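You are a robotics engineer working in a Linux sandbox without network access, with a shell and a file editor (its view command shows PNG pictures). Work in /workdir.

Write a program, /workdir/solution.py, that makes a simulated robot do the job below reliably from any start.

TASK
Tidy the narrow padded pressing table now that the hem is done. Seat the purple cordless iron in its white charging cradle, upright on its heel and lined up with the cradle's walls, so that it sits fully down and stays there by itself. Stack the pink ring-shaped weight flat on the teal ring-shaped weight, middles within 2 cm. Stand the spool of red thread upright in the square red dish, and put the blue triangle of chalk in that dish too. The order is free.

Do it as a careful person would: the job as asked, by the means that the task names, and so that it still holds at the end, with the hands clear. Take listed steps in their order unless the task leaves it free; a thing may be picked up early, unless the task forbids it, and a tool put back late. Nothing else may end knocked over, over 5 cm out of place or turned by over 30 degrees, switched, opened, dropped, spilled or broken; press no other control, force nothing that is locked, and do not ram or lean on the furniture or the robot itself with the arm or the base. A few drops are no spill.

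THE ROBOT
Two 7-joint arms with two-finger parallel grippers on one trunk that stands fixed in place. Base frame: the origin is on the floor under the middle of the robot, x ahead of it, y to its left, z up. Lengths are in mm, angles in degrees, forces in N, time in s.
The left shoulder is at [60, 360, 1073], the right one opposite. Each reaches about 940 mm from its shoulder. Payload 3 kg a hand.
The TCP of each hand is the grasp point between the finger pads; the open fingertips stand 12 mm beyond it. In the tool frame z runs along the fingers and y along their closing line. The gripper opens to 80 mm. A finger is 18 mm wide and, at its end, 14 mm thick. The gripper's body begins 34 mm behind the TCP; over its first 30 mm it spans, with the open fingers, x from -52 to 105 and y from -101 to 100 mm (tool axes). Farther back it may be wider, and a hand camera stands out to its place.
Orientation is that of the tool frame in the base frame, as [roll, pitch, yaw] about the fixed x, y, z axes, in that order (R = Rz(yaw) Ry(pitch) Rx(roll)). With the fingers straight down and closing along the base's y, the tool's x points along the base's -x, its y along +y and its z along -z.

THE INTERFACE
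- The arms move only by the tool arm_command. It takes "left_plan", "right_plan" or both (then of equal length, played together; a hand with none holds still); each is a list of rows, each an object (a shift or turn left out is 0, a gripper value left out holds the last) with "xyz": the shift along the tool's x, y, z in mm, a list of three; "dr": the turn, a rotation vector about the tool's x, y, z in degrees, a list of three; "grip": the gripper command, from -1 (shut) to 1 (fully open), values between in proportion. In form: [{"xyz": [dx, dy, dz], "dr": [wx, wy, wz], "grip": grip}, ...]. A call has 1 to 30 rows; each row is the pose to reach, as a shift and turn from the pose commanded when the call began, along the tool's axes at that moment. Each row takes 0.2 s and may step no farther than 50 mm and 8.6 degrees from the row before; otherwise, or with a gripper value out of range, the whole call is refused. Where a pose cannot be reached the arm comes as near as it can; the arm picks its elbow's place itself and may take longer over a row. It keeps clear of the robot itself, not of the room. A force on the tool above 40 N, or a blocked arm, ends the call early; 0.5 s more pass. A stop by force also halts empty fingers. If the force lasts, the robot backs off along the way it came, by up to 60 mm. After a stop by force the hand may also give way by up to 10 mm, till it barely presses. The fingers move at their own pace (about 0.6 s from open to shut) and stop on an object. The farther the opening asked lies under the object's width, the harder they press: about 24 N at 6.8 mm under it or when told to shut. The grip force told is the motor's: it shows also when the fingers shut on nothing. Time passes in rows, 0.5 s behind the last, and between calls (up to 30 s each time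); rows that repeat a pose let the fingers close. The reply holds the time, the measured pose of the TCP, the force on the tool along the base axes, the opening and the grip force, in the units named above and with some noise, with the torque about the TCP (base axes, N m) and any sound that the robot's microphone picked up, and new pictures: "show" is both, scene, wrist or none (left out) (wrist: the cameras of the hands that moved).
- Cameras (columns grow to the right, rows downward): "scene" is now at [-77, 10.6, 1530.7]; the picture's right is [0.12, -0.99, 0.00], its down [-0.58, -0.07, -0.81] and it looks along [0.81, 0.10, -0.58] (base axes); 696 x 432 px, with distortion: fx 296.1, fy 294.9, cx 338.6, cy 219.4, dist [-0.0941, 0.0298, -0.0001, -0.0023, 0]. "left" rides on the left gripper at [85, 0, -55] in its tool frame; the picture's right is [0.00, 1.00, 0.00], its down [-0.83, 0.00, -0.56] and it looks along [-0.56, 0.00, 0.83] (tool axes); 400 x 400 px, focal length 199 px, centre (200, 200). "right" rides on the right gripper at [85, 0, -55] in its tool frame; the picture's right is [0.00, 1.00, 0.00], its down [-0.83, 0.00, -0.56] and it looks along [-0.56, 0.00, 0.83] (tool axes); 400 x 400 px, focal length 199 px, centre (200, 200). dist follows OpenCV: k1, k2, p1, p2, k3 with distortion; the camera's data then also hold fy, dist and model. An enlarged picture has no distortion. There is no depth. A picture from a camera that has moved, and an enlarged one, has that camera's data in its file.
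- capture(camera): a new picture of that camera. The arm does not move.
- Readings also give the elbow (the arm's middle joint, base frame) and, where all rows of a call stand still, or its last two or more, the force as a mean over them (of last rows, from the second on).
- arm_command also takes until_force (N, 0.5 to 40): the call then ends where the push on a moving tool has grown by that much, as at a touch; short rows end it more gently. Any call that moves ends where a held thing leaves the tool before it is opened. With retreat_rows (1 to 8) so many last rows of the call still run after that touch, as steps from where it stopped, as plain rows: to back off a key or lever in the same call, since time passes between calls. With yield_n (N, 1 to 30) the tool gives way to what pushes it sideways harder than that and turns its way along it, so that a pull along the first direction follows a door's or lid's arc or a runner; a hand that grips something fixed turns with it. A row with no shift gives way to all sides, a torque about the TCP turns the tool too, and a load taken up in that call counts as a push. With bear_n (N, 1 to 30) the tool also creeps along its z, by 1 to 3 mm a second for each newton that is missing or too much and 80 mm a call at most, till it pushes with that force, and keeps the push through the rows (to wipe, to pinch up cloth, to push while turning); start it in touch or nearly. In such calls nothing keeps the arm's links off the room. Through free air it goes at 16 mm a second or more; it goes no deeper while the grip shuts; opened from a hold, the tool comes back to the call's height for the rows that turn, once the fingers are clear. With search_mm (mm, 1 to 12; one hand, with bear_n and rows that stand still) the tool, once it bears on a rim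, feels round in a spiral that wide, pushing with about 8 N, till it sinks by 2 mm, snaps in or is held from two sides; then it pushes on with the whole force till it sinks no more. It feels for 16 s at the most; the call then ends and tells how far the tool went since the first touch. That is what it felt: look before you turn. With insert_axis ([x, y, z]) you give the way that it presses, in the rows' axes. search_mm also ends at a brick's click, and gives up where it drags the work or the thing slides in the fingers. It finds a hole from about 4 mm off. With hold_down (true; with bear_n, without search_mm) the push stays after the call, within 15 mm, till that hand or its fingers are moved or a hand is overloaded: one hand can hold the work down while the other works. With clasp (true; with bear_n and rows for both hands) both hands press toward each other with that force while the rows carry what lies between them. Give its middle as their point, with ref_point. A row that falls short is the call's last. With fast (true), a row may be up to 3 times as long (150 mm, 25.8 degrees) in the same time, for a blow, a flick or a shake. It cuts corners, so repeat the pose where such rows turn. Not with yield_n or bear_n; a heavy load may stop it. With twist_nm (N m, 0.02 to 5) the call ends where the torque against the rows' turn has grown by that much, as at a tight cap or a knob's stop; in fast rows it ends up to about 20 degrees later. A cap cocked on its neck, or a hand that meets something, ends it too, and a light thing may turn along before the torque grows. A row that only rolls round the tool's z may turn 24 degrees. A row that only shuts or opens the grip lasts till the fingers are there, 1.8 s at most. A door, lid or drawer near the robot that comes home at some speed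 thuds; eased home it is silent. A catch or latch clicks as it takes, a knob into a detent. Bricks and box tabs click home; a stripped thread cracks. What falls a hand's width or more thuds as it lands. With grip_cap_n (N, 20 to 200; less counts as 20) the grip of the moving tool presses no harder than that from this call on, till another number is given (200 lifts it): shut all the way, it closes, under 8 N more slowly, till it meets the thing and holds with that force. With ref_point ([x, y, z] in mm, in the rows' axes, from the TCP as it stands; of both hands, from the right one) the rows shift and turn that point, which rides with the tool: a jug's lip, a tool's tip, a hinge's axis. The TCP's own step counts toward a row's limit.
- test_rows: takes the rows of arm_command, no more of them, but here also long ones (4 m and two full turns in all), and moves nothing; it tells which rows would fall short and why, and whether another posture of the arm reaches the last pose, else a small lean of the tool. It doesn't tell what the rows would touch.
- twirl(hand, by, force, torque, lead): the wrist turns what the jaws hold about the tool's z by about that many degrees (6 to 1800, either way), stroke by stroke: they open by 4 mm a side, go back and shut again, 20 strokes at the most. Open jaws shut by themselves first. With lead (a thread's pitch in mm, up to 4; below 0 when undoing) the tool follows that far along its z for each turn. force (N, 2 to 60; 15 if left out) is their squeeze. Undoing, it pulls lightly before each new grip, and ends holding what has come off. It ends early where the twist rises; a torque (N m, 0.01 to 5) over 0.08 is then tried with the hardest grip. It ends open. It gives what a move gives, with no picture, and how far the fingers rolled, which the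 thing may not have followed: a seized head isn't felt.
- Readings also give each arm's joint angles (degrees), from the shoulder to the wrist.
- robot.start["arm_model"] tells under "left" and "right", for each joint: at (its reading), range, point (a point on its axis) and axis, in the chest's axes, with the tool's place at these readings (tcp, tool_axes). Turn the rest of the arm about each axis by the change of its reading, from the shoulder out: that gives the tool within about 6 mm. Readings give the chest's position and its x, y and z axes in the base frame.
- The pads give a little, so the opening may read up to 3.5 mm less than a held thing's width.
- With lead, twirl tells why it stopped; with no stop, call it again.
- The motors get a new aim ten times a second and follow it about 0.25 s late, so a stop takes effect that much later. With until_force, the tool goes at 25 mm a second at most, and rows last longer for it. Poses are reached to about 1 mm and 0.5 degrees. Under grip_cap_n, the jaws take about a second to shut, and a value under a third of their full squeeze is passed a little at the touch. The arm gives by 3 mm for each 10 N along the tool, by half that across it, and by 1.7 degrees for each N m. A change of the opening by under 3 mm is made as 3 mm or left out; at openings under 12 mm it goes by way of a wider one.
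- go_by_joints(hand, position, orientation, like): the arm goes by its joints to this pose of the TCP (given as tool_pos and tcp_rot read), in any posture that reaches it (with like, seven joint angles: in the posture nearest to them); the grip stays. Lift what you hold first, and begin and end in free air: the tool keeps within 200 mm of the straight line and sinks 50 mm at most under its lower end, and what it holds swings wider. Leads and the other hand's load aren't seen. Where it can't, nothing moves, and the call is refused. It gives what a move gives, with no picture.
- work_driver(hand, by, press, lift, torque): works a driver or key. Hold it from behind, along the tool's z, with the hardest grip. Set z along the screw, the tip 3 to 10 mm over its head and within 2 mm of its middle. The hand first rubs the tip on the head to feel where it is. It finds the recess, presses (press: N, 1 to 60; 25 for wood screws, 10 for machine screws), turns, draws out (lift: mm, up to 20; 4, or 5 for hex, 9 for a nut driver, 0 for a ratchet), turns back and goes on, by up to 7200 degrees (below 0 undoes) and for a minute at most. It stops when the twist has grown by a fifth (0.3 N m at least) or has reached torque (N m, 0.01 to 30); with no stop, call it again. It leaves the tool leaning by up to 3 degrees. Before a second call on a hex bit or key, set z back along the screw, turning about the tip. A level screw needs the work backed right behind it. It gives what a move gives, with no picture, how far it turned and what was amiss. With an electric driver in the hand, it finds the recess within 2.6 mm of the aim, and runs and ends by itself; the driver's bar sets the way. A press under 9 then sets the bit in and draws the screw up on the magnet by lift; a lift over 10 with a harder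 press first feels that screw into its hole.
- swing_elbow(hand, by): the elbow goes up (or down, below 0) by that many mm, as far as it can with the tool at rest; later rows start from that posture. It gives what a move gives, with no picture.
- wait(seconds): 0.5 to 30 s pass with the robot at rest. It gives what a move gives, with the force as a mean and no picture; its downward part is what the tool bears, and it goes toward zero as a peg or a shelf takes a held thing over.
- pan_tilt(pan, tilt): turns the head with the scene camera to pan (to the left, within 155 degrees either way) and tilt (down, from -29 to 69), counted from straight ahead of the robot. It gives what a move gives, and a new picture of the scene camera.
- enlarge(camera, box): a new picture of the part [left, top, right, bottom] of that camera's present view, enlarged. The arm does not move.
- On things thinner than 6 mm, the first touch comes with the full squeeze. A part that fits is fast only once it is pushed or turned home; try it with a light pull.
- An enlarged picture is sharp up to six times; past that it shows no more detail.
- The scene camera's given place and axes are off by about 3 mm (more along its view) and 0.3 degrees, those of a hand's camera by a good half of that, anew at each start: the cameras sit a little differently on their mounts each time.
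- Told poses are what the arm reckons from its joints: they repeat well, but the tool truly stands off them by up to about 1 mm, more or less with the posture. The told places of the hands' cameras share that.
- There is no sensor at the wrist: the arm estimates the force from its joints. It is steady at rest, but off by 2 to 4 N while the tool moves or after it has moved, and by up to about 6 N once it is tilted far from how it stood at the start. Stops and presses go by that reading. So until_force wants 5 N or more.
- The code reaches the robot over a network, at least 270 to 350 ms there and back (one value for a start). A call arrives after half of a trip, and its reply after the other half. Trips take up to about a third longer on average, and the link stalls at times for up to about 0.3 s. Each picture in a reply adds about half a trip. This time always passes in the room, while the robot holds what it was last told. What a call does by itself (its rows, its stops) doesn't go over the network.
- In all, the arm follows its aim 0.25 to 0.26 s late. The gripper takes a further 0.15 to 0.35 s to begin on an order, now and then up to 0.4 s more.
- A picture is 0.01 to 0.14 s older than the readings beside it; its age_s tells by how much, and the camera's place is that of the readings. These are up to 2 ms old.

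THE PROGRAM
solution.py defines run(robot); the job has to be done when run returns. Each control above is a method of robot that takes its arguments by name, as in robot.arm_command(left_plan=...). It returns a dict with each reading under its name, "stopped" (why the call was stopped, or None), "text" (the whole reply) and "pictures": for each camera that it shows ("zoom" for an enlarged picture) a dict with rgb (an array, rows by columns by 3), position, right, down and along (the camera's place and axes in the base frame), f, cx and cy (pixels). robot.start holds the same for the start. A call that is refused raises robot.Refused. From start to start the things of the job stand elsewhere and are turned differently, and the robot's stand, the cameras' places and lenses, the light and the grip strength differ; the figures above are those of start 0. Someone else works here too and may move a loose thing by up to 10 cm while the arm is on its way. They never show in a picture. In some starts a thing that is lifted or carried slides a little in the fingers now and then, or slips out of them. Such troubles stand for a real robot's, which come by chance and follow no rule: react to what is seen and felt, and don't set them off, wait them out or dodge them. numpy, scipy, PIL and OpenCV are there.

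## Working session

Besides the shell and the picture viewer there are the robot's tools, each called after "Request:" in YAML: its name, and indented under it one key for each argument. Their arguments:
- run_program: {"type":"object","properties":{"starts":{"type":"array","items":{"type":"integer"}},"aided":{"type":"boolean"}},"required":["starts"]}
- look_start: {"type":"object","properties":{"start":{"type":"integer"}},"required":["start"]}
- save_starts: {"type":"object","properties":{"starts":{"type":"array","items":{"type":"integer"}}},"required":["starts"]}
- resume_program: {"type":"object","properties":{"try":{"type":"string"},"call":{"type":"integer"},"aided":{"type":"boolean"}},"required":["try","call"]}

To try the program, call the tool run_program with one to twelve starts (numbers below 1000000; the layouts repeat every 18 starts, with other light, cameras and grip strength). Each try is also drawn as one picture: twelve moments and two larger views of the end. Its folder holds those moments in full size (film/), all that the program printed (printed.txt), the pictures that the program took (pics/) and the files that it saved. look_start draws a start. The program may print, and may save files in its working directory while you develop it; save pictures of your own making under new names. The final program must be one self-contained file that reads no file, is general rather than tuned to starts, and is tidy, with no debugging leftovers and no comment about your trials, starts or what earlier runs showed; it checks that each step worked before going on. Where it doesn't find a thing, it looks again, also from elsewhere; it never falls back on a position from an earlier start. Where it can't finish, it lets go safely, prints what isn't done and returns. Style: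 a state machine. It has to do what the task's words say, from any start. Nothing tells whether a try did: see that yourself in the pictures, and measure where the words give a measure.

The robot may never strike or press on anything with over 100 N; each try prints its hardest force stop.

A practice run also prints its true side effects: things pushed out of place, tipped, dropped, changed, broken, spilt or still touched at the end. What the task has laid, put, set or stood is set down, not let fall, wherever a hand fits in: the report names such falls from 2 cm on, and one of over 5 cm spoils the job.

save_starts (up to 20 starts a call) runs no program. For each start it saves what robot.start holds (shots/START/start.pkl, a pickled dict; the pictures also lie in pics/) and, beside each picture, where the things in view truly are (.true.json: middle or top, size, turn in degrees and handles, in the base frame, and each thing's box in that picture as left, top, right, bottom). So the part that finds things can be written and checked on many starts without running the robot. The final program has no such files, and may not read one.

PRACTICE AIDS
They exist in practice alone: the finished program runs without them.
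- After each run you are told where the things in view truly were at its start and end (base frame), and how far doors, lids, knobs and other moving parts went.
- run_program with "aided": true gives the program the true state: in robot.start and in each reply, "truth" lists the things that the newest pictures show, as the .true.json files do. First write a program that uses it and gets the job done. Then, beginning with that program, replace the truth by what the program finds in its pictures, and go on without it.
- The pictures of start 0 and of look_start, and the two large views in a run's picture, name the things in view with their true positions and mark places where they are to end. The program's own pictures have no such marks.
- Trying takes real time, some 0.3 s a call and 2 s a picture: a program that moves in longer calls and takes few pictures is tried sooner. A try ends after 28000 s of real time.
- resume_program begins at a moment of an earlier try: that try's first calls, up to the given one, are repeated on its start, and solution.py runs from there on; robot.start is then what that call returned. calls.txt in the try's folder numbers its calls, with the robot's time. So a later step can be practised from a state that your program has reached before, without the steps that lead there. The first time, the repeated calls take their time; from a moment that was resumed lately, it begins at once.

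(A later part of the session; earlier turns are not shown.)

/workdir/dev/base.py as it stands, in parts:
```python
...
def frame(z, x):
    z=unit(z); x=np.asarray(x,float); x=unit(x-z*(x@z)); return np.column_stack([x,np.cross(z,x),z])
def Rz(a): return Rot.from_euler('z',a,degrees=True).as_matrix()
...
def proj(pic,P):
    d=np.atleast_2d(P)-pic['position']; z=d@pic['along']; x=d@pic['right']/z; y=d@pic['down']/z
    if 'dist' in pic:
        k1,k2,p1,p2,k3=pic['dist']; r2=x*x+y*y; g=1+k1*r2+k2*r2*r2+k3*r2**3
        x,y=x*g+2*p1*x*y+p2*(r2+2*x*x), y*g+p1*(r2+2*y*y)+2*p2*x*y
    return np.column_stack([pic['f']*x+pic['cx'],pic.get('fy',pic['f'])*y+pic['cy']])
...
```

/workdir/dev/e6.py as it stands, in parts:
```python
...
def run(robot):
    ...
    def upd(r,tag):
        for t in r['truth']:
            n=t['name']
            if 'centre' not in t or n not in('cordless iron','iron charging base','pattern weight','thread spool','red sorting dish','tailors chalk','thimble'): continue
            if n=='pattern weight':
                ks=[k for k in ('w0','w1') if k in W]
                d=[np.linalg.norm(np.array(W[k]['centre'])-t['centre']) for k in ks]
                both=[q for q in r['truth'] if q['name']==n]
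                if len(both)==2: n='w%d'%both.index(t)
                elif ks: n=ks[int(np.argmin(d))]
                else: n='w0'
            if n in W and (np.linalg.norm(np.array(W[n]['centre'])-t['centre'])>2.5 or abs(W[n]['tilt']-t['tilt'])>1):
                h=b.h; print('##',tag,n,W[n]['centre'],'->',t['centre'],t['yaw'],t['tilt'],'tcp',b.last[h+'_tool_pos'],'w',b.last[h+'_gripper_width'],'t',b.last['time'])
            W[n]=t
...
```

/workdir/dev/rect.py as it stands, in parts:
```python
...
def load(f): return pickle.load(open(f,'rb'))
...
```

View /tmp/m1.png

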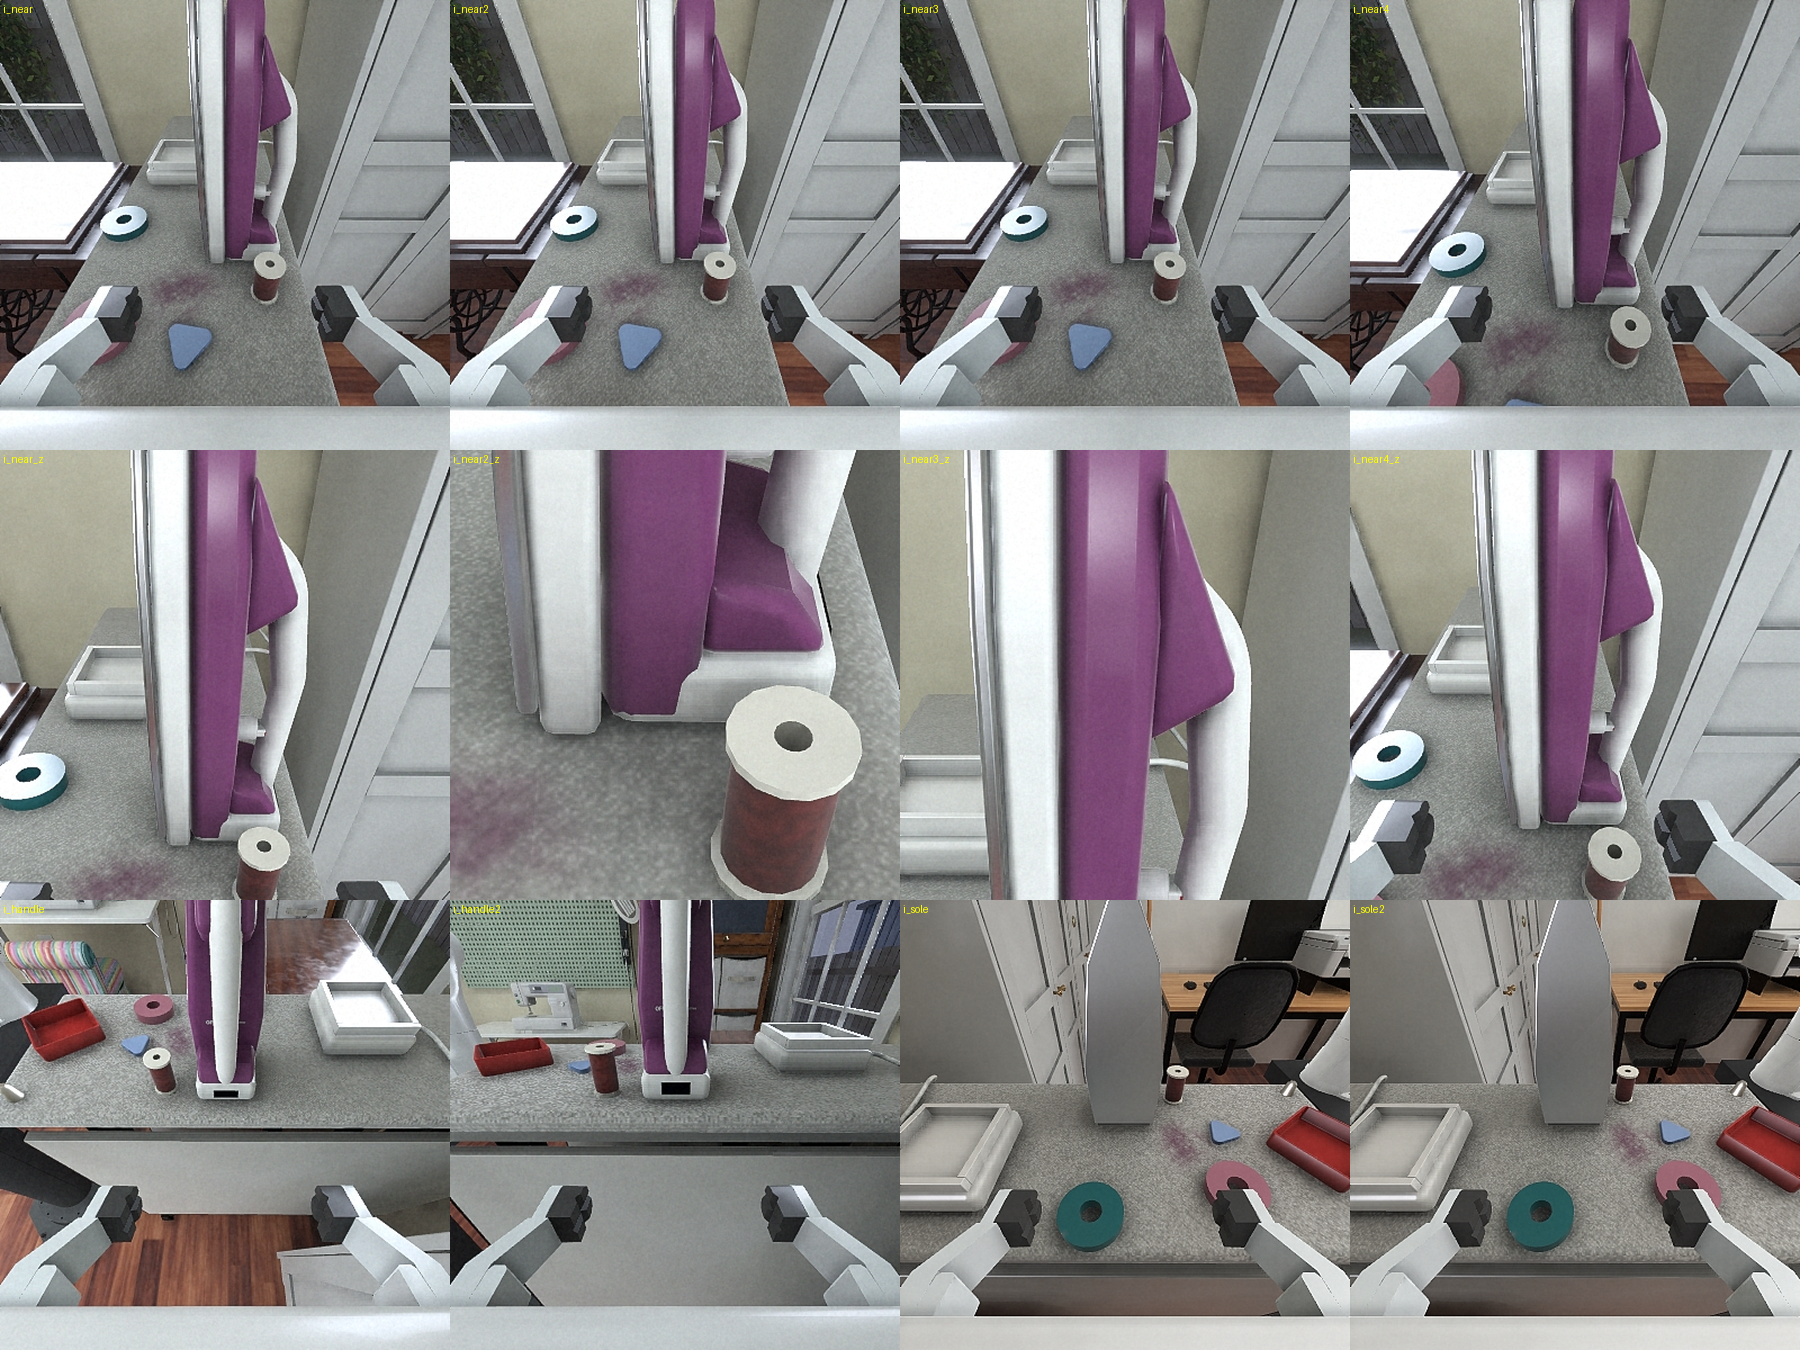

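View /tmp/m2.png

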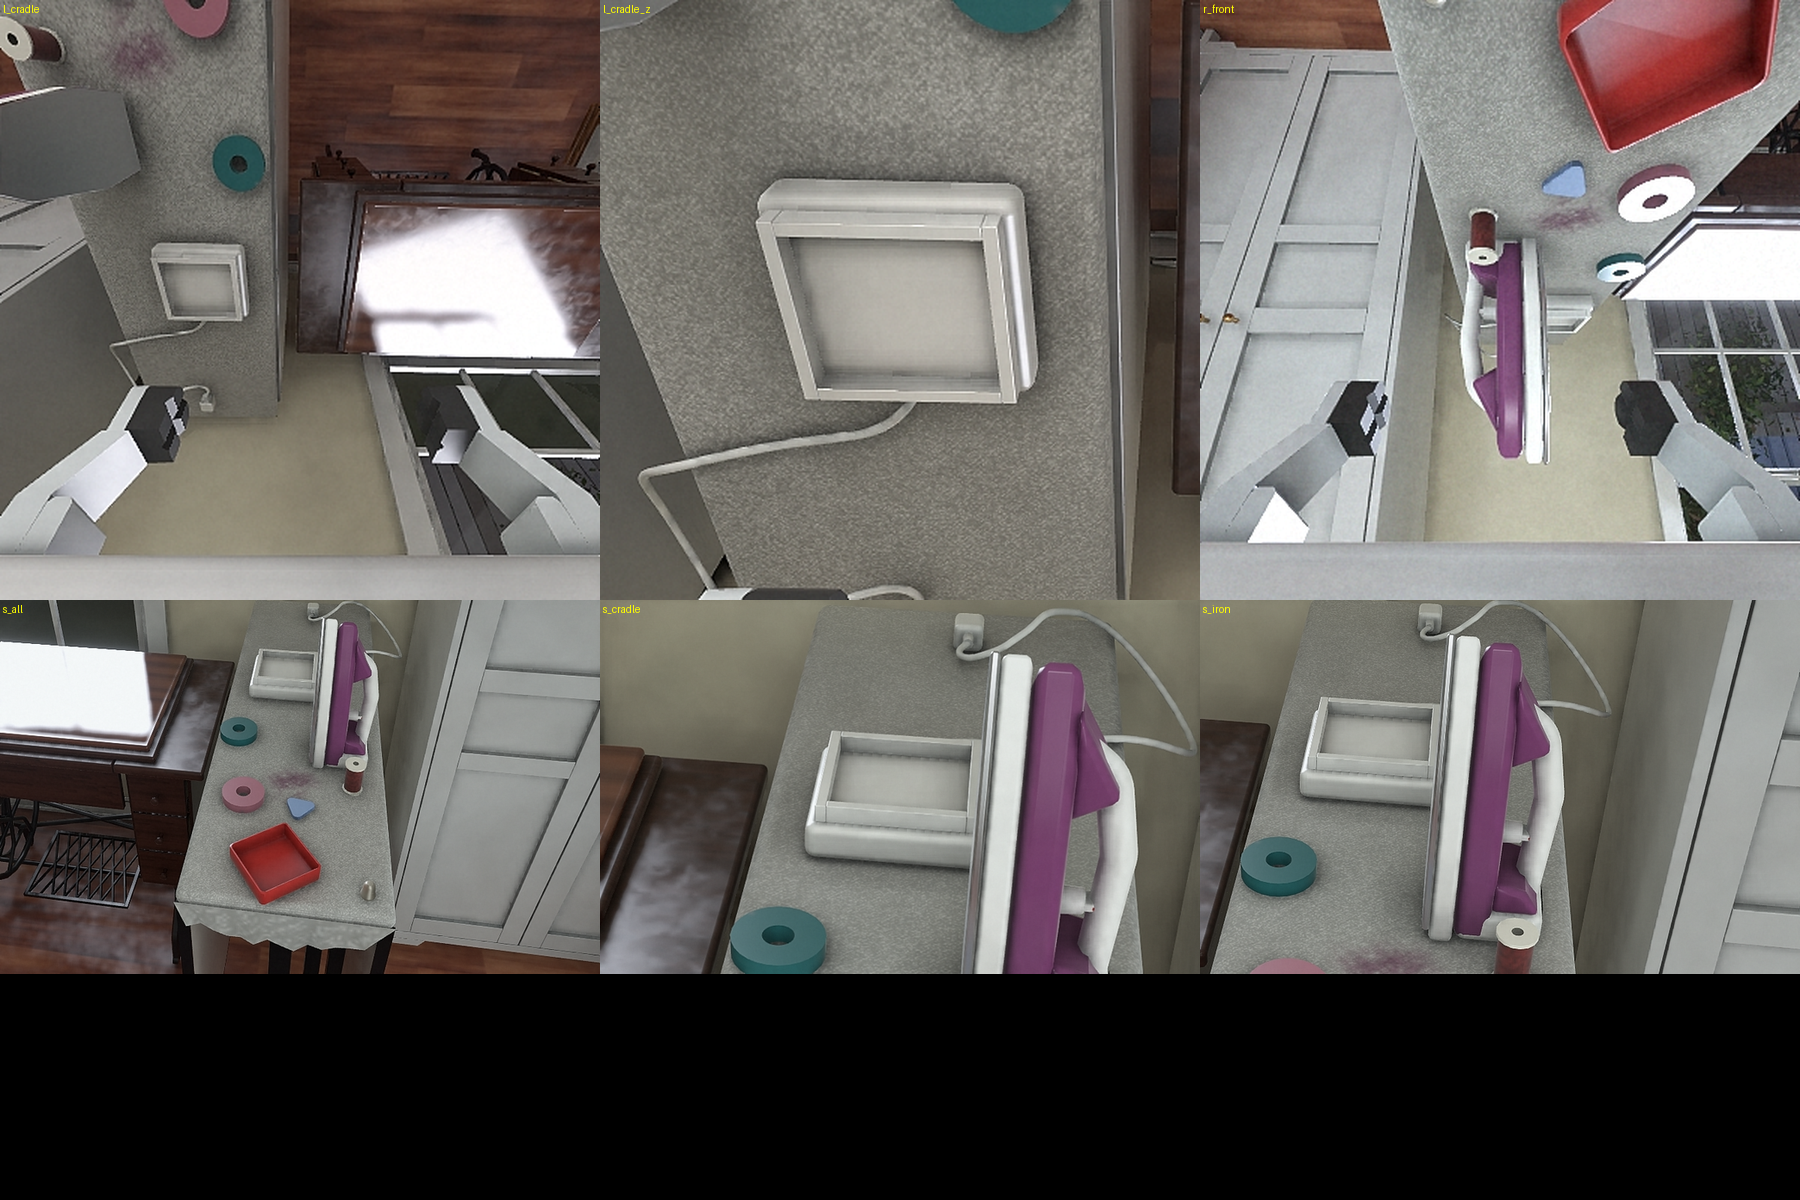

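```bash
cd /workdir; cat > /tmp/cm.py <<'E'
import pickle,json,numpy as np,cv2,sys
sys.path.insert(0,'dev')
from base import *
for s in range(18):
    d=pickle.load(open(f'shots/{s}/start.pkl','rb')); P=d['pictures']
    sc=P['scene']; T=json.load(open(f'shots/{s}/pics/000_scene.true.json'))['things']
    rgb=sc['rgb'].astype(np.float32)
    mx=rgb.max(2); mn=rgb.min(2); m=(mx-mn<0.2*mx)&(mx>50)&(mx<235); w=rgb[m].mean(0); rgb=rgb*w.mean()/w
    out=[]
    k=0
    for t in T:
        n=t['name']
        if n=='pattern weight': p=np.array(t['centre'])+[0,21,7]
        elif n=='red sorting dish': p=np.array(t['centre'])+[10,0,-8]
        elif n=='tailors chalk': p=np.array(t['centre'])+[0,0,4]
        elif n=='thread spool': p=np.array(t['centre'])+[-13,0,-5]
        elif n=='cordless iron': p=np.array(t['centre'])+Rz(t['yaw'])@[-8,-36,0]
        else: continue
        u=proj(sc,p)[0]; c=cv2.getRectSubPix(rgb,(2,2),(float(u[0]-.5),float(u[1]-.5))).mean((0,1))
        h=cv2.cvtColor((c/255).reshape(1,1,3).astype(np.float32),cv2.COLOR_RGB2HSV)[0,0]
        out.append('%s %3.0f %.2f %.2f'%(n.split()[-1][:4],h[0],h[1],h[2]))
    print(s,round(sc['f']),sc.get('model'),[ (round(P[h]['f']),P[h].get('model')) for h in('left','right')],np.round(w),'|'.join(out))
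print(d.keys()); print({k:v for k,v in sc.items() if k!='rgb'})
E
python3 /tmp/cm.py
```

```text
0 296 radial [(199, None), (199, None)] [128. 129. 125.] iron 310 0.45 0.31|weig 339 0.25 0.46|weig 190 0.29 0.34|spoo 359 0.46 0.19|dish   1 0.70 0.43|chal 219 0.33 0.52
1 342 radial [(199, None), (199, None)] [127. 131. 127.] iron 310 0.44 0.36|weig 338 0.29 0.62|weig 310 0.42 0.32|spoo   1 0.44 0.21|dish   0 0.72 0.49|chal 219 0.31 0.76
2 300 radial [(199, None), (199, None)] [142. 135. 133.] iron 309 0.44 0.39|weig 342 0.27 0.54|weig 184 0.48 0.36|spoo   1 0.41 0.26|dish   1 0.70 0.54|chal 219 0.27 0.71
3 385 radial [(199, None), (199, None)] [122. 126. 128.] iron 308 0.44 0.33|weig 326 0.20 0.54|weig 188 0.42 0.32|spoo   1 0.43 0.22|dish   1 0.72 0.45|chal 216 0.32 0.63
4 296 radial [(199, None), (199, None)] [132. 137. 137.] iron 312 0.45 0.36|weig 336 0.21 0.63|weig 193 0.21 0.50|spoo   5 0.40 0.23|dish   0 0.65 0.53|chal 219 0.31 0.70
5 327 radial [(199, None), (199, None)] [132. 129. 123.] iron 314 0.47 0.32|weig 336 0.19 0.65|weig 185 0.38 0.37|spoo   3 0.48 0.23|dish   1 0.70 0.48|chal 218 0.29 0.68
6 382 radial [(199, None), (199, None)] [135. 135. 130.] iron 311 0.42 0.38|weig 327 0.16 0.66|weig 185 0.38 0.36|spoo   0 0.40 0.28|dish   0 0.68 0.50|chal 218 0.30 0.71
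7 373 radial [(199, None), (199, None)] [120. 125. 126.] iron 311 0.43 0.40|weig 342 0.33 0.55|weig 188 0.35 0.38|spoo   2 0.41 0.30|dish   1 0.71 0.52|chal 216 0.32 0.72
8 376 radial [(199, None), (199, None)] [132. 134. 135.] iron 306 0.45 0.32|weig 332 0.20 0.67|weig 188 0.39 0.43|spoo 359 0.40 0.21|dish 359 0.65 0.48|chal 219 0.30 0.71
9 387 radial [(199, None), (199, None)] [154. 152. 144.] iron 310 0.42 0.48|weig 335 0.28 0.76|weig 188 0.44 0.55|spoo   0 0.39 0.36|dish 360 0.65 0.70|chal 216 0.28 1.04
10 391 radial [(199, None), (199, None)] [143. 142. 139.] iron 308 0.43 0.40|weig 334 0.24 0.75|weig 188 0.41 0.51|spoo 359 0.38 0.27|dish 360 0.66 0.59|chal 219 0.29 0.93
11 296 radial [(199, None), (199, None)] [145. 142. 136.] iron 309 0.44 0.38|weig 343 0.30 0.53|weig 189 0.23 0.42|spoo   1 0.45 0.26|dish   1 0.68 0.50|chal 218 0.30 0.66
12 346 radial [(199, None), (199, None)] [151. 143. 135.] iron 312 0.43 0.38|weig 346 0.19 0.74|weig 181 0.24 0.46|spoo   2 0.44 0.26|dish   1 0.66 0.54|chal 218 0.26 0.71
13 362 radial [(199, None), (199, None)] [130. 131. 129.] iron 309 0.43 0.42|weig 335 0.26 0.60|weig 190 0.35 0.42|spoo   1 0.31 0.30|dish   0 0.69 0.60|chal 216 0.32 0.66
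14 322 radial [(199, None), (199, None)] [137. 136. 135.] iron 308 0.41 0.48|weig 322 0.13 0.82|weig 196 0.22 0.65|spoo 359 0.38 0.34|dish   1 0.67 0.59|chal 217 0.28 0.87
15 338 radial [(199, None), (199, None)] [142. 139. 136.] iron 311 0.42 0.34|weig 352 0.31 0.78|weig 179 0.42 0.51|spoo   0 0.37 0.22|dish   1 0.73 0.71|chal 221 0.21 0.87
16 396 radial [(199, None), (199, None)] [140. 137. 132.] iron 306 0.40 0.37|weig 347 0.28 0.88|weig 180 0.41 0.37|spoo 359 0.34 0.28|dish   1 0.68 0.48|chal 219 0.29 0.66
17 293 radial [(199, None), (199, None)] [146. 145. 141.] iron 308 0.42 0.39|weig 344 0.27 0.57|weig 184 0.37 0.38|spoo   0 0.42 0.27|dish   1 0.68 0.54|chal 219 0.29 0.75
dict_keys(['stopped', 'text', 'time', 'left_tool_pos', 'left_tcp_rot', 'left_force', 'left_wrist_torque', 'left_gripper_width', 'left_finger_force', 'left_joint angles', 'left_elbow', 'right_tool_pos', 'right_tcp_rot', 'right_force', 'right_wrist_torque', 'right_gripper_width', 'right_finger_force', 'right_joint angles', 'right_elbow', 'chest position', 'chest axes', 'head pan, tilt', 'pictures', 'arm_model'])
{'position': array([ -85.5,  -14.2, 1514.5]), 'right': array([-0.1774, -0.9841,  0.    ]), 'down': array([-0.7176,  0.1294, -0.6843]), 'along': array([ 0.6734, -0.1214, -0.7292]), 'f': 293.2, 'cx': 338.6, 'cy': 219.4, 'fy': 292.0, 'dist': array([-0.0941,  0.0298, -0.0001, -0.0023,  0.    ]), 'model': 'radial', 'age_s': 0.037}
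```

```bash
mkdir -p /workdir/dev/src; cd /workdir/dev/src; cat > a_geom.py <<'E'
from dataclasses import dataclass, field

import cv2
import numpy as np
from scipy.ndimage import gaussian_filter1d
from scipy.spatial import ConvexHull
from scipy.spatial.transform import Rotation

TABLE = 897.0                               # height of the table's top
ZONE = ((190.0, 1010.0), (-330.0, 310.0))   # x and y range in which things are looked for
X, Y, Z = np.eye(3)


# ------------------------------------------------------------------ poses (4 x 4, mm, degrees)

def shift(vector):
    out = np.eye(4)
    out[:3, 3] = vector
    return out


def turn(vector):
    out = np.eye(4)
    out[:3, :3] = Rotation.from_rotvec(vector, degrees=True).as_matrix()
    return out


def placed(x, y, z, yaw=0.0):
    return shift((x, y, z)) @ turn(Z * yaw)


def inverse(pose):
    return np.linalg.inv(pose)


def moved(pose, points):
    return np.asarray(points, float) @ pose[:3, :3].T + pose[:3, 3]


def rotvec(pose):
    return Rotation.from_matrix(pose[:3, :3]).as_rotvec(degrees=True)


def heading(vector):
    return np.degrees(np.arctan2(vector[1], vector[0]))


def yaw_of(pose):
    return heading(pose[:3, 0])


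def wrapped(angle, period=360.0):
    return (angle + period / 2) % period - period / 2


def norm(vector):
    return float(np.linalg.norm(vector))


def apart(a, b):
    """Level distance between two poses."""
    return norm(a[:2, 3] - b[:2, 3])


# ------------------------------------------------------------------ shapes

def circle(radius, count=28):
    angles = np.linspace(0, 2 * np.pi, count, endpoint=False)
    return radius * np.column_stack([np.cos(angles), np.sin(angles)])


def rounded(corners, radius):
    points = (np.asarray(corners, float)[:, None] + circle(radius, 12)).reshape(-1, 2)
    return points[ConvexHull(points).vertices]


def oblong(x, y, radius=0.0):
    corners = np.array([(1, 1), (-1, 1), (-1, -1), (1, -1)]) * (x / 2 - radius, y / 2 - radius)
    return rounded(corners, radius) if radius else corners


def level(outline, *heights):
    return np.array([(x, y, z) for z in heights for x, y in outline], float)


def mirrored(points):
    return np.vstack([points, np.array(points) * (1, -1, 1)])


def layer(x0, x1, half_outline):
    return mirrored([(x, y, z) for x in (x0, x1) for y, z in half_outline])


def along_line(a, b, spacing=3.0):
    """Points on a segment, each with the piece of the segment that it stands for."""
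    count = max(1, round(norm(b - a) / spacing))
    return [np.r_[a + (b - a) * (k + 0.5) / count, (b - a) / count] for k in range(count)]


class Solid:
    """A convex piece of a thing. A hollow one is open at its top; a smooth one shows no creases."""

    def __init__(self, points, hollow=False, smooth=False):
        hull = ConvexHull(points)
        self.planes = np.unique(hull.equations.round(4), axis=0)
        self.hollow = hollow
        edges = []
        for i, neighbours in enumerate(hull.neighbors):
            for k, j in enumerate(neighbours):
                n1, n2 = hull.equations[i, :3], hull.equations[j, :3]
                if j > i and n1 @ n2 < 0.9999:
                    a, b = hull.points[np.delete(hull.simplices[i], k)]
                    crease = not smooth and n1 @ n2 < 0.5
                    edges += [np.r_[piece, n1, n2, crease] for piece in along_line(a, b)]
        self.edges = np.array(edges)

    def contour(self, eye):
        rays = eye - self.edges[:, :3]
        front1 = (rays * self.edges[:, 6:9]).sum(1) > 0
        front2 = (rays * self.edges[:, 9:12]).sum(1) > 0
        return self.edges[(front1 != front2) | (front1 & (self.edges[:, 12] > 0)), :6]

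    def hides(self, points, eye, grown):
        start = points @ self.planes[:, :3].T + self.planes[:, 3] - grown
        slope = (eye - points) @ self.planes[:, :3].T
        cross = -start / np.where(np.abs(slope) < 1e-9, 1e-9, slope)
        enters = np.where(slope < 0, cross, 0.0).max(1).clip(0)
        leaves = np.where(slope >= 0, cross, 1.0)
        hidden = enters < leaves.min(1).clip(None, 1)
        if self.hollow:
            hidden &= (enters > 0) | (self.planes[leaves.argmin(1), 2] < 0.99)
        return hidden

    def distance(self, points):
        return (points @ self.planes[:, :3].T + self.planes[:, 3]).max(1)


@dataclass
class Shape:
    """What a thing looks like. Its origin is the middle of its foot."""
    solids: list
    period: float = 0.0                        # turn after which it looks the same; 0 if round
    top: float = 0.0                           # height of its flat top
    rims: list = field(default_factory=list)   # outlines on that top
    colour: str = None
    skin: np.ndarray = None                    # points on the surface that have this colour
    core: list = field(default_factory=list)   # (height, radius) of level discs that look so coloured
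    rest: np.ndarray = field(default_factory=lambda: np.eye(4))   # how it lies on a level support

    def __post_init__(self):
        loops = [level(rim, self.top) for rim in self.rims[1:]]
        self.marks = np.array([piece for loop in loops for a, b in zip(loop, np.roll(loop, 1, 0))
                               for piece in along_line(a, b)]).reshape(-1, 6)


def ring_shape(colour):
    return Shape([Solid(level(circle(32), 0, 14))], 0, 14, [circle(32), circle(11, 16)], colour,
                 np.vstack([level(circle(32), 4, 10), level(circle(22, 14), 14)]), [(12, 30)])


def iron_shape():
    def bar(*sections):
        return np.vstack([level(circle(11.5, 12) + (x, 0), z) for x, z in sections])

    slab = [(35, 3), (38.5, 91), (26, 185), (2, 243)]
    solids = [layer(-49, -45, [(40, 11), (44, 88), (29.5, 189), (1, 250)]),
              layer(-41.5, -23.5, [(37, 3), (41, 90), (28, 187), (2, 246)]),
              layer(-22, 5.5, slab),
              mirrored([(x, 19, z) for x, z in ((5, 157), (31, 171), (5, 220))]),
              mirrored([(5, 32, 33), (38, 30, 33), (5, 28, 60), (30, 20, 55)]),
              level(oblong(64, 70, 6) + (12, 0), 0, 32),
              bar((31, 50), (36, 120)), bar((36, 120), (25, 178))]
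    heights = np.arange(40, 230, 10)
    side = np.interp(heights, *np.array(slab).T[::-1])
    skin = mirrored([(x, y, z) for x in (-15, -3) for y, z in zip(side, heights)])
    return Shape([Solid(points, smooth=True) for points in solids], 360, colour='purple', skin=skin,
                 core=[(z, 14) for z in (10, 50, 100, 150, 200, 235)])


def hand_solids(opening):
    """The fingers and the palm in the tool frame."""
    pad = [(x, y, z) for x in (-9, 9) for y in (0, 14) for z in (-8, 12)]
    root = [(x, y, z) for x in (-10.5, 10.5) for y, z in ((2, -6), (14, -6), (26.5, -21), (26.5, -34), (10, -34))]
    pieces = [(np.array(piece) + Y * opening / 2) * (1, side, 1) for piece in (pad, root) for side in (1, -1)]
    return [Solid(points) for points in pieces + [np.vstack([level(oblong(40, 204), -34), level(oblong(64, 204), -75)])]]


TRIANGLE = rounded([(0, 14.7), (-12.73, -7.35), (12.73, -7.35)], 8)
SHAPES = {
    'iron': iron_shape(),
    'cradle': Shape([Solid(level(oblong(130, 120, 8), 0, 30), smooth=True),
                     Solid(level(oblong(116, 108), 30, 44), hollow=True)],
                    180, 44, [oblong(116, 108), oblong(100, 92)]),
    'dish': Shape([Solid(level(oblong(90, 90, 6), 0, 25), hollow=True)], 90, 25,
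                  [oblong(90, 90, 6), oblong(84, 84, 4)], 'red', level(oblong(87, 87, 12), 25), [(18, 44)]),
    'chalk': Shape([Solid(level(TRIANGLE, 0, 8), smooth=True)], 120, 8, [TRIANGLE], 'blue',
                   level(np.vstack([TRIANGLE * 0.7, TRIANGLE[::3] * 0.3]), 8), [(6, 16)]),
    'spool': Shape([Solid(level(circle(15.5, 16), 49, 52)), Solid(level(circle(13.3, 24), 3, 49), smooth=True),
                    Solid(level(circle(15.5, 16), 0, 3))], 0, 52, [circle(15.5, 16), circle(4.5, 10)], 'red',
                   level(circle(13.3, 16), 12, 22, 32), [(12, 12), (28, 12)]),
    'pink ring': ring_shape('pink'),
    'teal ring': ring_shape('teal'),
}
COLOURS = {   # hue, its half range, and the least saturation
    'purple': (310, 20, 0.20), 'pink': (338, 18, 0.10), 'red': (1, 14, 0.24),
    'teal': (186, 22, 0.14), 'blue': (218, 18, 0.12)}


E
cat > b_see.py <<'E'
# ------------------------------------------------------------------ seeing

def sampled(image, pixels):
    pixels = np.atleast_3d(pixels).astype(np.float32) - 0.5
    return cv2.remap(image, pixels[..., 0], pixels[..., 1], cv2.INTER_LINEAR)


def edge_field(rgb, blur=0.8):
    """For each pixel (cos 2a, sin 2a) of the edge's normal; 1 long on a clear edge, 0 off it."""
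    red, green, blue = cv2.split(cv2.GaussianBlur(rgb, (0, 0), blur))
    layers = cv2.merge([(red + green + blue) / 3, red - green, blue - green])
    gx, gy = cv2.Scharr(layers, -1, 1, 0) / 32, cv2.Scharr(layers, -1, 0, 1) / 32
    strongest = cv2.dilate((gx * gx + gy * gy).sum(2), np.ones((5, 5)))
    floor = (0.02 * cv2.blur(layers[..., 0], (9, 9)) + 0.5) ** 2
    return np.dstack([(gx * gx - gy * gy).sum(2), 2 * (gx * gy).sum(2)]) / (strongest + floor)[..., None]


def doubled(normals):
    return np.column_stack([normals[:, 0] ** 2 - normals[:, 1] ** 2, 2 * normals[:, 0] * normals[:, 1]])


@dataclass
class Match:
    pose: np.ndarray
    edges: float = 0.0     # share of the visible contour that lies on edges
    colour: float = 0.0    # share of the visible skin that has the right colour
    visible: float = 0.0   # share of the contour that is in view


class View:
    """One picture, in which shapes are searched and fitted. Screens are (pose, solids) that may hide them."""

    def __init__(self, picture):
        self.picture = picture
        self.eye = np.array(picture['position'], float)
        self.axes = np.array([picture[key] for key in ('right', 'down', 'along')], float)
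        rgb = picture['rgb'].astype(np.float32)
        high, low = rgb.max(2), rgb.min(2)
        grey = rgb[(high - low < 0.2 * high) & (high > 50) & (high < 235)]
        white = grey.mean(0) if len(grey) > 500 else np.ones(3, np.float32)
        self.rgb = rgb * (white.mean() / white)
        self.size = np.array(rgb.shape[1::-1])
        self.hsv = cv2.cvtColor(cv2.GaussianBlur(self.rgb, (0, 0), 0.8) / 255, cv2.COLOR_RGB2HSV)
        self.edges = edge_field(self.rgb)
        self.tints = {}

    def pixels(self, points):
        x, y, z = np.moveaxis((points - self.eye) @ self.axes.T, -1, 0)
        x, y = x / z.clip(1), y / z.clip(1)
        if 'dist' in self.picture:
            r2 = (x * x + y * y).clip(0, 2)
            gain = 1 + self.picture['dist'][0] * r2 + self.picture['dist'][1] * r2 * r2
            x, y = x * gain, y * gain
        return np.stack([x, y], -1) * self.picture['f'] + (self.picture['cx'], self.picture['cy'])

    def tint(self, colour):
        if colour not in self.tints:
            hue, span, least = COLOURS[colour]
            near = ((span - np.abs(wrapped(self.hsv[..., 0] - hue))) / 6 + 0.5).clip(0, 1)
            self.tints[colour] = near * ((self.hsv[..., 1] - least) / 0.08 + 0.5).clip(0, 1)
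        return self.tints[colour]

    def unhidden(self, points, screens, grown):
        pixels = self.pixels(points)
        shown = ((pixels > 2) & (pixels < self.size - 2)).all(1)
        for pose, solids in screens:
            local, eye = moved(inverse(pose), points), moved(inverse(pose), self.eye)
            for solid in solids:
                shown &= ~solid.hides(local, eye, grown)
        return shown

    def facing(self, shape, pose, points):
        """Which of a shape's own points it does not hide itself."""
        eye = moved(inverse(pose), self.eye)
        return ~np.any([solid.hides(points, eye, -0.6) for solid in shape.solids], 0)

    def contour(self, shape, pose, screens):
        """The visible contour: points, their normals and lengths in the picture, and its share of all."""
        eye = moved(inverse(pose), self.eye)
        pieces = np.vstack([solid.contour(eye) for solid in shape.solids] + [shape.marks])
        pieces = pieces[self.facing(shape, pose, pieces[:, :3])]
        points, steps = moved(pose, pieces[:, :3]), pieces[:, 3:] @ pose[:3, :3].T
        shown = self.unhidden(points, screens, 1.0)
        points, steps = points[shown], steps[shown]
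        tangents = self.pixels(points + steps / 2) - self.pixels(points - steps / 2)
        lengths = np.linalg.norm(tangents, axis=1) + 1e-6
        return points, tangents[:, ::-1] * (1, -1) / lengths[:, None], lengths, shown.mean()

    def profiles(self, points, normals, offsets):
        """How much of an edge like the expected one lies at these offsets across the contour."""
        pixels = self.pixels(points)[:, None] + normals[:, None] * offsets[:, None]
        return (sampled(self.edges, pixels) * doubled(normals)[:, None]).sum(2).clip(-0.2)

    def nudge(self, shape, pose, screens, freedom, step):
        """The best pose on a grid of 9 steps along each freedom (a shift and a turn about the origin)."""
        points, normals, lengths, _ = self.contour(shape, pose, screens)
        if len(points) < 8:
            return pose, 0.0
        flows = freedom[:, None, :3] + np.cross(np.radians(freedom[:, None, 3:]), points - pose[:3, 3])
        rates = ((self.pixels(points + flows * 0.1) - self.pixels(points)) * normals).sum(2) * 10 * step
        grid = np.stack(np.meshgrid(*[np.arange(-4, 5)] * len(freedom)), -1).reshape(-1, len(freedom))
        reach = int(min(4 * np.abs(rates).sum(0).max() + 2, 150))
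        profiles = self.profiles(points, normals, np.arange(-4 * reach, 4 * reach + 1) / 4)
        profiles = gaussian_filter1d(profiles, max(1.0, 2 * np.abs(rates).max(0).mean()), axis=1)
        index = np.rint(grid @ rates * 4 + 4 * reach).astype(int).clip(0, 8 * reach)
        scores = profiles[np.arange(len(points)), index] @ lengths / lengths.sum()
        best = np.argmax(scores - 2e-4 * (grid ** 2).sum(1))
        twist = grid[best] @ freedom * step
        return shift(pose[:3, 3] + twist[:3]) @ turn(twist[3:]) @ shift(-pose[:3, 3]) @ pose, scores[best]

    def judge(self, shape, pose, screens):
        points, normals, lengths, visible = self.contour(shape, pose, screens)
        if len(points) < 8:
            return Match(pose)
        slack = max(0.7, 0.7 * self.picture['f'] / norm(pose[:3, 3] - self.eye))
        on_edge = self.profiles(points, normals, np.linspace(-slack, slack, 7)).max(1).clip(0)
        colour = 1.0
        if shape.colour:
            skin = moved(pose, shape.skin[self.facing(shape, pose, shape.skin)])
            skin = skin[self.unhidden(skin, screens, 1.0)]
            colour = 0.0 if len(skin) < 3 else sampled(self.tint(shape.colour), self.pixels(skin)[None]).mean()
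        return Match(pose, on_edge @ lengths / lengths.sum(), colour, visible)

    def fit(self, shape, guesses, screens, freedom=None, steps=(2.0, 0.8, 0.3, 0.12)):
        if freedom is None:
            freedom = np.eye(6)[[0, 1, 5] if shape.period else [0, 1]]
        rough = sorted((self.nudge(shape, guess, screens, freedom, steps[0]) for guess in guesses),
                       key=lambda result: -result[1])
        matches = []
        for pose, _ in rough[:3]:
            for step in steps[1:]:
                pose, _ = self.nudge(shape, pose, screens, freedom, step)
            matches.append(self.judge(shape, pose, screens))
        return max(matches, key=lambda match: match.edges)

    def candidates(self, shape, zone, count=4, cell=2.0):
        """Places on the table where the picture, laid flat, answers best to the shape's colour and rims."""
        xs, ys = (np.arange(low - 70, high + 70, cell) for low, high in zone)
        plan = np.dstack(np.meshgrid(xs, ys))

        def flat(image, height):
            return sampled(image, self.pixels(np.dstack([plan, np.full(plan.shape[:2], TABLE + height)])))

        offsets = np.dstack(np.meshgrid(*[np.arange(-70, 71, cell)] * 2))
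        radii = np.linalg.norm(offsets, axis=2)
        score = np.zeros(plan.shape[:2], np.float32)
        for height, radius in shape.core:
            disc, band = radii < radius, (radii > radius + 8) & (radii < radius + 22)
            kernel = (disc / disc.sum() - band / band.sum()) / len(shape.core)
            score += cv2.filter2D(flat(self.tint(shape.colour), height), -1, kernel)
        if shape.rims:
            cosines, sines = cv2.split(cv2.GaussianBlur(edge_field(flat(self.rgb, shape.top), 0.6), (0, 0), 0.7))
            answers = []
            for yaw in np.arange(0, shape.period or 1, 6):
                loops = [moved(turn(Z * yaw), level(rim, 0)) for rim in shape.rims]
                pieces = np.array([piece for loop in loops for a, b in zip(loop, np.roll(loop, 1, 0))
                                   for piece in along_line(a, b, cell)])
                pieces = pieces[np.abs(pieces[:, :2]).max(1) < 70]
                weights = -doubled(pieces[:, 3:5] / np.linalg.norm(pieces[:, 3:5], axis=1)[:, None]) / len(pieces)
                kernels = np.zeros(radii.shape + (2,), np.float32)
                columns, rows = np.rint((pieces[:, :2] + 70) / cell).astype(int).T
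                np.add.at(kernels, (rows, columns), weights)
                answers.append(cv2.filter2D(cosines, -1, kernels[..., 0]) + cv2.filter2D(sines, -1, kernels[..., 1]))
            score += 1.5 * np.max(answers, 0)
        score[(plan < np.array(zone)[:, 0]).any(2) | (plan > np.array(zone)[:, 1]).any(2)] = -1
        places = []
        for _ in range(count):
            place = plan[np.unravel_index(score.argmax(), score.shape)]
            score[np.linalg.norm(plan - place, axis=2) < 20] = -1
            places.append(place)
        return places

    def search(self, shape, zone, screens):
        yaws = np.arange(0, shape.period or 1, 15)
        return [self.fit(shape, [placed(x, y, TABLE, yaw) @ shape.rest for yaw in yaws], screens)
                for x, y in self.candidates(shape, zone)]


E
cat > /workdir/dev/lib.py <<'E'
import glob,json,pickle,time,sys,os
import numpy as np,cv2
for f in ('a_geom','b_see'): exec(open(f'/workdir/dev/src/{f}.py').read())
def loadpic(png):
    d=json.load(open(png[:-4]+'.json')); d={k:(np.array(v) if isinstance(v,list) else v) for k,v in d.items()}
    d['rgb']=cv2.imread(png)[:,:,::-1].copy(); return d
NAMES={'cordless iron':'iron','iron charging base':'cradle','red sorting dish':'dish','tailors chalk':'chalk','thread spool':'spool'}
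def true_poses(things,prev=None):
    out={}; ws=[t for t in things if t['name']=='pattern weight']
    for t in things:
        n=NAMES.get(t['name'])
        if t['name']=='pattern weight':
            if len(ws)==2: n=['pink ring','teal ring'][ws.index(t)]
            elif prev and 'pink ring' in prev and 'teal ring' in prev: n=min(['pink ring','teal ring'],key=lambda k:np.linalg.norm(prev[k][:3,3]+[0,0,7]-t['centre']))
            else: n='pink ring'
        if n is None: continue
        if n=='cradle': out[n]=placed(*t['top'][:2],t['top'][2]-30,t['yaw']); continue
        h={'iron':125,'dish':12.5,'chalk':4,'spool':26}.get(n,7)
        P=placed(*t['centre'][:2],t['centre'][2]-h,t['yaw'])
        if n=='chalk': P=P@shift([0,-3.7,0])
        out[n]=P
    return out
def tool_of(pic):
    C=np.eye(4); C[:3,:3]=np.column_stack([pic['right'],pic['down'],pic['along']]); C[:3,3]=pic['position']
    M=np.eye(4); M[:3,:3]=np.array([[0,1,0],[-0.8261,0,-0.5635],[-0.5635,0,0.8261]]).T; M[:3,3]=[85,0,-55]
    return C@inverse(M)
def overlay(view,items,screens=(),s=3,box=None):
    im=cv2.resize(view.picture['rgb'][:,:,::-1],None,fx=s,fy=s,interpolation=cv2.INTER_CUBIC)
    for shape,pose,col in items:
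        p,n,l,_=view.contour(shape,pose,screens)
        for u,nn,ll in zip(view.pixels(p),n,l):
            t=np.array([-nn[1],nn[0]])*ll*0.25
            cv2.line(im,tuple(np.rint(((u-t)*s-.5)*16).astype(int)),tuple(np.rint(((u+t)*s-.5)*16).astype(int)),col,1,cv2.LINE_AA,4)
    if box is not None: im=im[int(box[1]*s):int(box[3]*s),int(box[0]*s):int(box[2]*s)]
    return im
def err(n,P,T):
    d=(inverse(T)@P); per=SHAPES[n].period
    return np.r_[d[:3,3],wrapped(yaw_of(d),per) if per else 0]
def tile(ims,cols):
    h=max(i.shape[0] for i in ims); w=max(i.shape[1] for i in ims); rows=-(-len(ims)//cols)
    W=np.zeros((h*rows,w*cols,3),np.uint8)
    for k,i in enumerate(ims): W[k//cols*h:k//cols*h+i.shape[0],k%cols*w:k%cols*w+i.shape[1]]=i
    return W
E
cd /workdir; cat > /tmp/t1.py <<'E'
exec(open('/workdir/dev/lib.py').read())
d=pickle.load(open('runs/002_start0/s_all.pkl','rb')); T=true_poses(json.load(open('shots/0/pics/000_scene.true.json'))['things'])
v=View(d['pic']); items=[]
for n,sh in SHAPES.items():
    t=time.time(); ms=v.search(sh,ZONE,[]); 
    print(n,'%.2fs'%(time.time()-t))
    for m in ms: print('   ',np.round(err(n,m.pose,T[n]),1),'e %.2f c %.2f v %.2f'%(m.edges,m.colour,m.visible))
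    items.append((sh,max(ms,key=lambda m:m.edges*m.colour).pose,(0,255,0)))
cv2.imwrite('/tmp/o1.png',overlay(v,items,s=3,box=(170,0,500,400)))
ims=[]
for nm in ('i_near','i_near4'):
    d=pickle.load(open(f'runs/008_start0/{nm}.pkl','rb')); v=View(d['pic']); tool=tool_of(d['pic']); H=Shape(hand_solids(80))
    ims.append(overlay(v,[(SHAPES[n],T[n],(0,255,0)) for n in T]+[(H,tool,(0,255,255))],s=2.4))
cv2.imwrite('/tmp/o2.png',tile(ims,2))
E
python3 /tmp/t1.py
```

```text
iron 1.15s
    [ 1.3 -0.3  0.  -2.1] e 0.57 c 1.00 v 1.00
    [ -1.5 -17.9   0.   -0.8] e 0.43 c 1.00 v 1.00
    [ 1.3  0.9  0.  -1.7] e 0.58 c 1.00 v 1.00
    [ 4.2 63.   0.  -1.8] e 0.46 c 0.95 v 0.98
cradle 1.16s
    [ 2.1 -1.3  0.   0.7] e 0.58 c 1.00 v 1.00
    [  12.2 -476.6    0.    36.2] e 0.34 c 1.00 v 1.00
    [ -2.4 -36.8   0.   89.9] e 0.46 c 1.00 v 1.00
    [  1.7 -34.9   0.   -3.2] e 0.45 c 1.00 v 1.00
dish 0.55s
    [-2.9 -1.4  0.5 -0.4] e 0.70 c 0.94 v 1.00
    [-2.9 12.4  0.5  0.2] e 0.47 c 0.84 v 1.00
    [ 5.4 12.8  0.5  0.6] e 0.42 c 0.99 v 1.00
    [ -3.  -17.9   0.5  -0.5] e 0.36 c 0.50 v 1.00
chalk 0.46s
    [3.5 5.9 0.  1.2] e 0.50 c 1.00 v 1.00
    [-374.3  278.     0.    -4.8] e 0.44 c 0.00 v 1.00
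    [-144.4 -170.7    0.   -46. ] e 0.42 c 0.07 v 1.00
    [-127.7 -127.5    0.   -56.4] e 0.39 c 0.00 v 1.00
spool 0.11s
    [ 1.6 -2.2  0.   0. ] e 0.47 c 0.52 v 1.00
    [-253.3  257.3    0.     0. ] e 0.24 c 0.54 v 1.00
    [-298.8  169.5    0.     0. ] e 0.17 c 0.92 v 0.66
    [-302.9  321.7    0.     0. ] e 0.18 c 0.75 v 0.64
pink ring 0.09s
    [2. 1. 0. 0.] e 0.78 c 0.98 v 1.00
    [  3.4 -12.2   0.    0. ] e 0.31 c 0.37 v 1.00
    [-25.2 151.8   0.    0. ] e 0.74 c 0.00 v 1.00
    [ -52.1 -273.8    0.     0. ] e 0.30 c 0.44 v 0.67
teal ring 0.09s
    [-2.3 -1.5  0.   0. ] e 0.74 c 0.96 v 1.00
    [-6.3 14.9  0.   0. ] e 0.34 c 0.32 v 1.00
    [-45.1 145.6   0.    0. ] e 0.78 c 0.00 v 1.00
    [-22.1   7.4   0.    0. ] e 0.21 c 0.47 v 1.00
```

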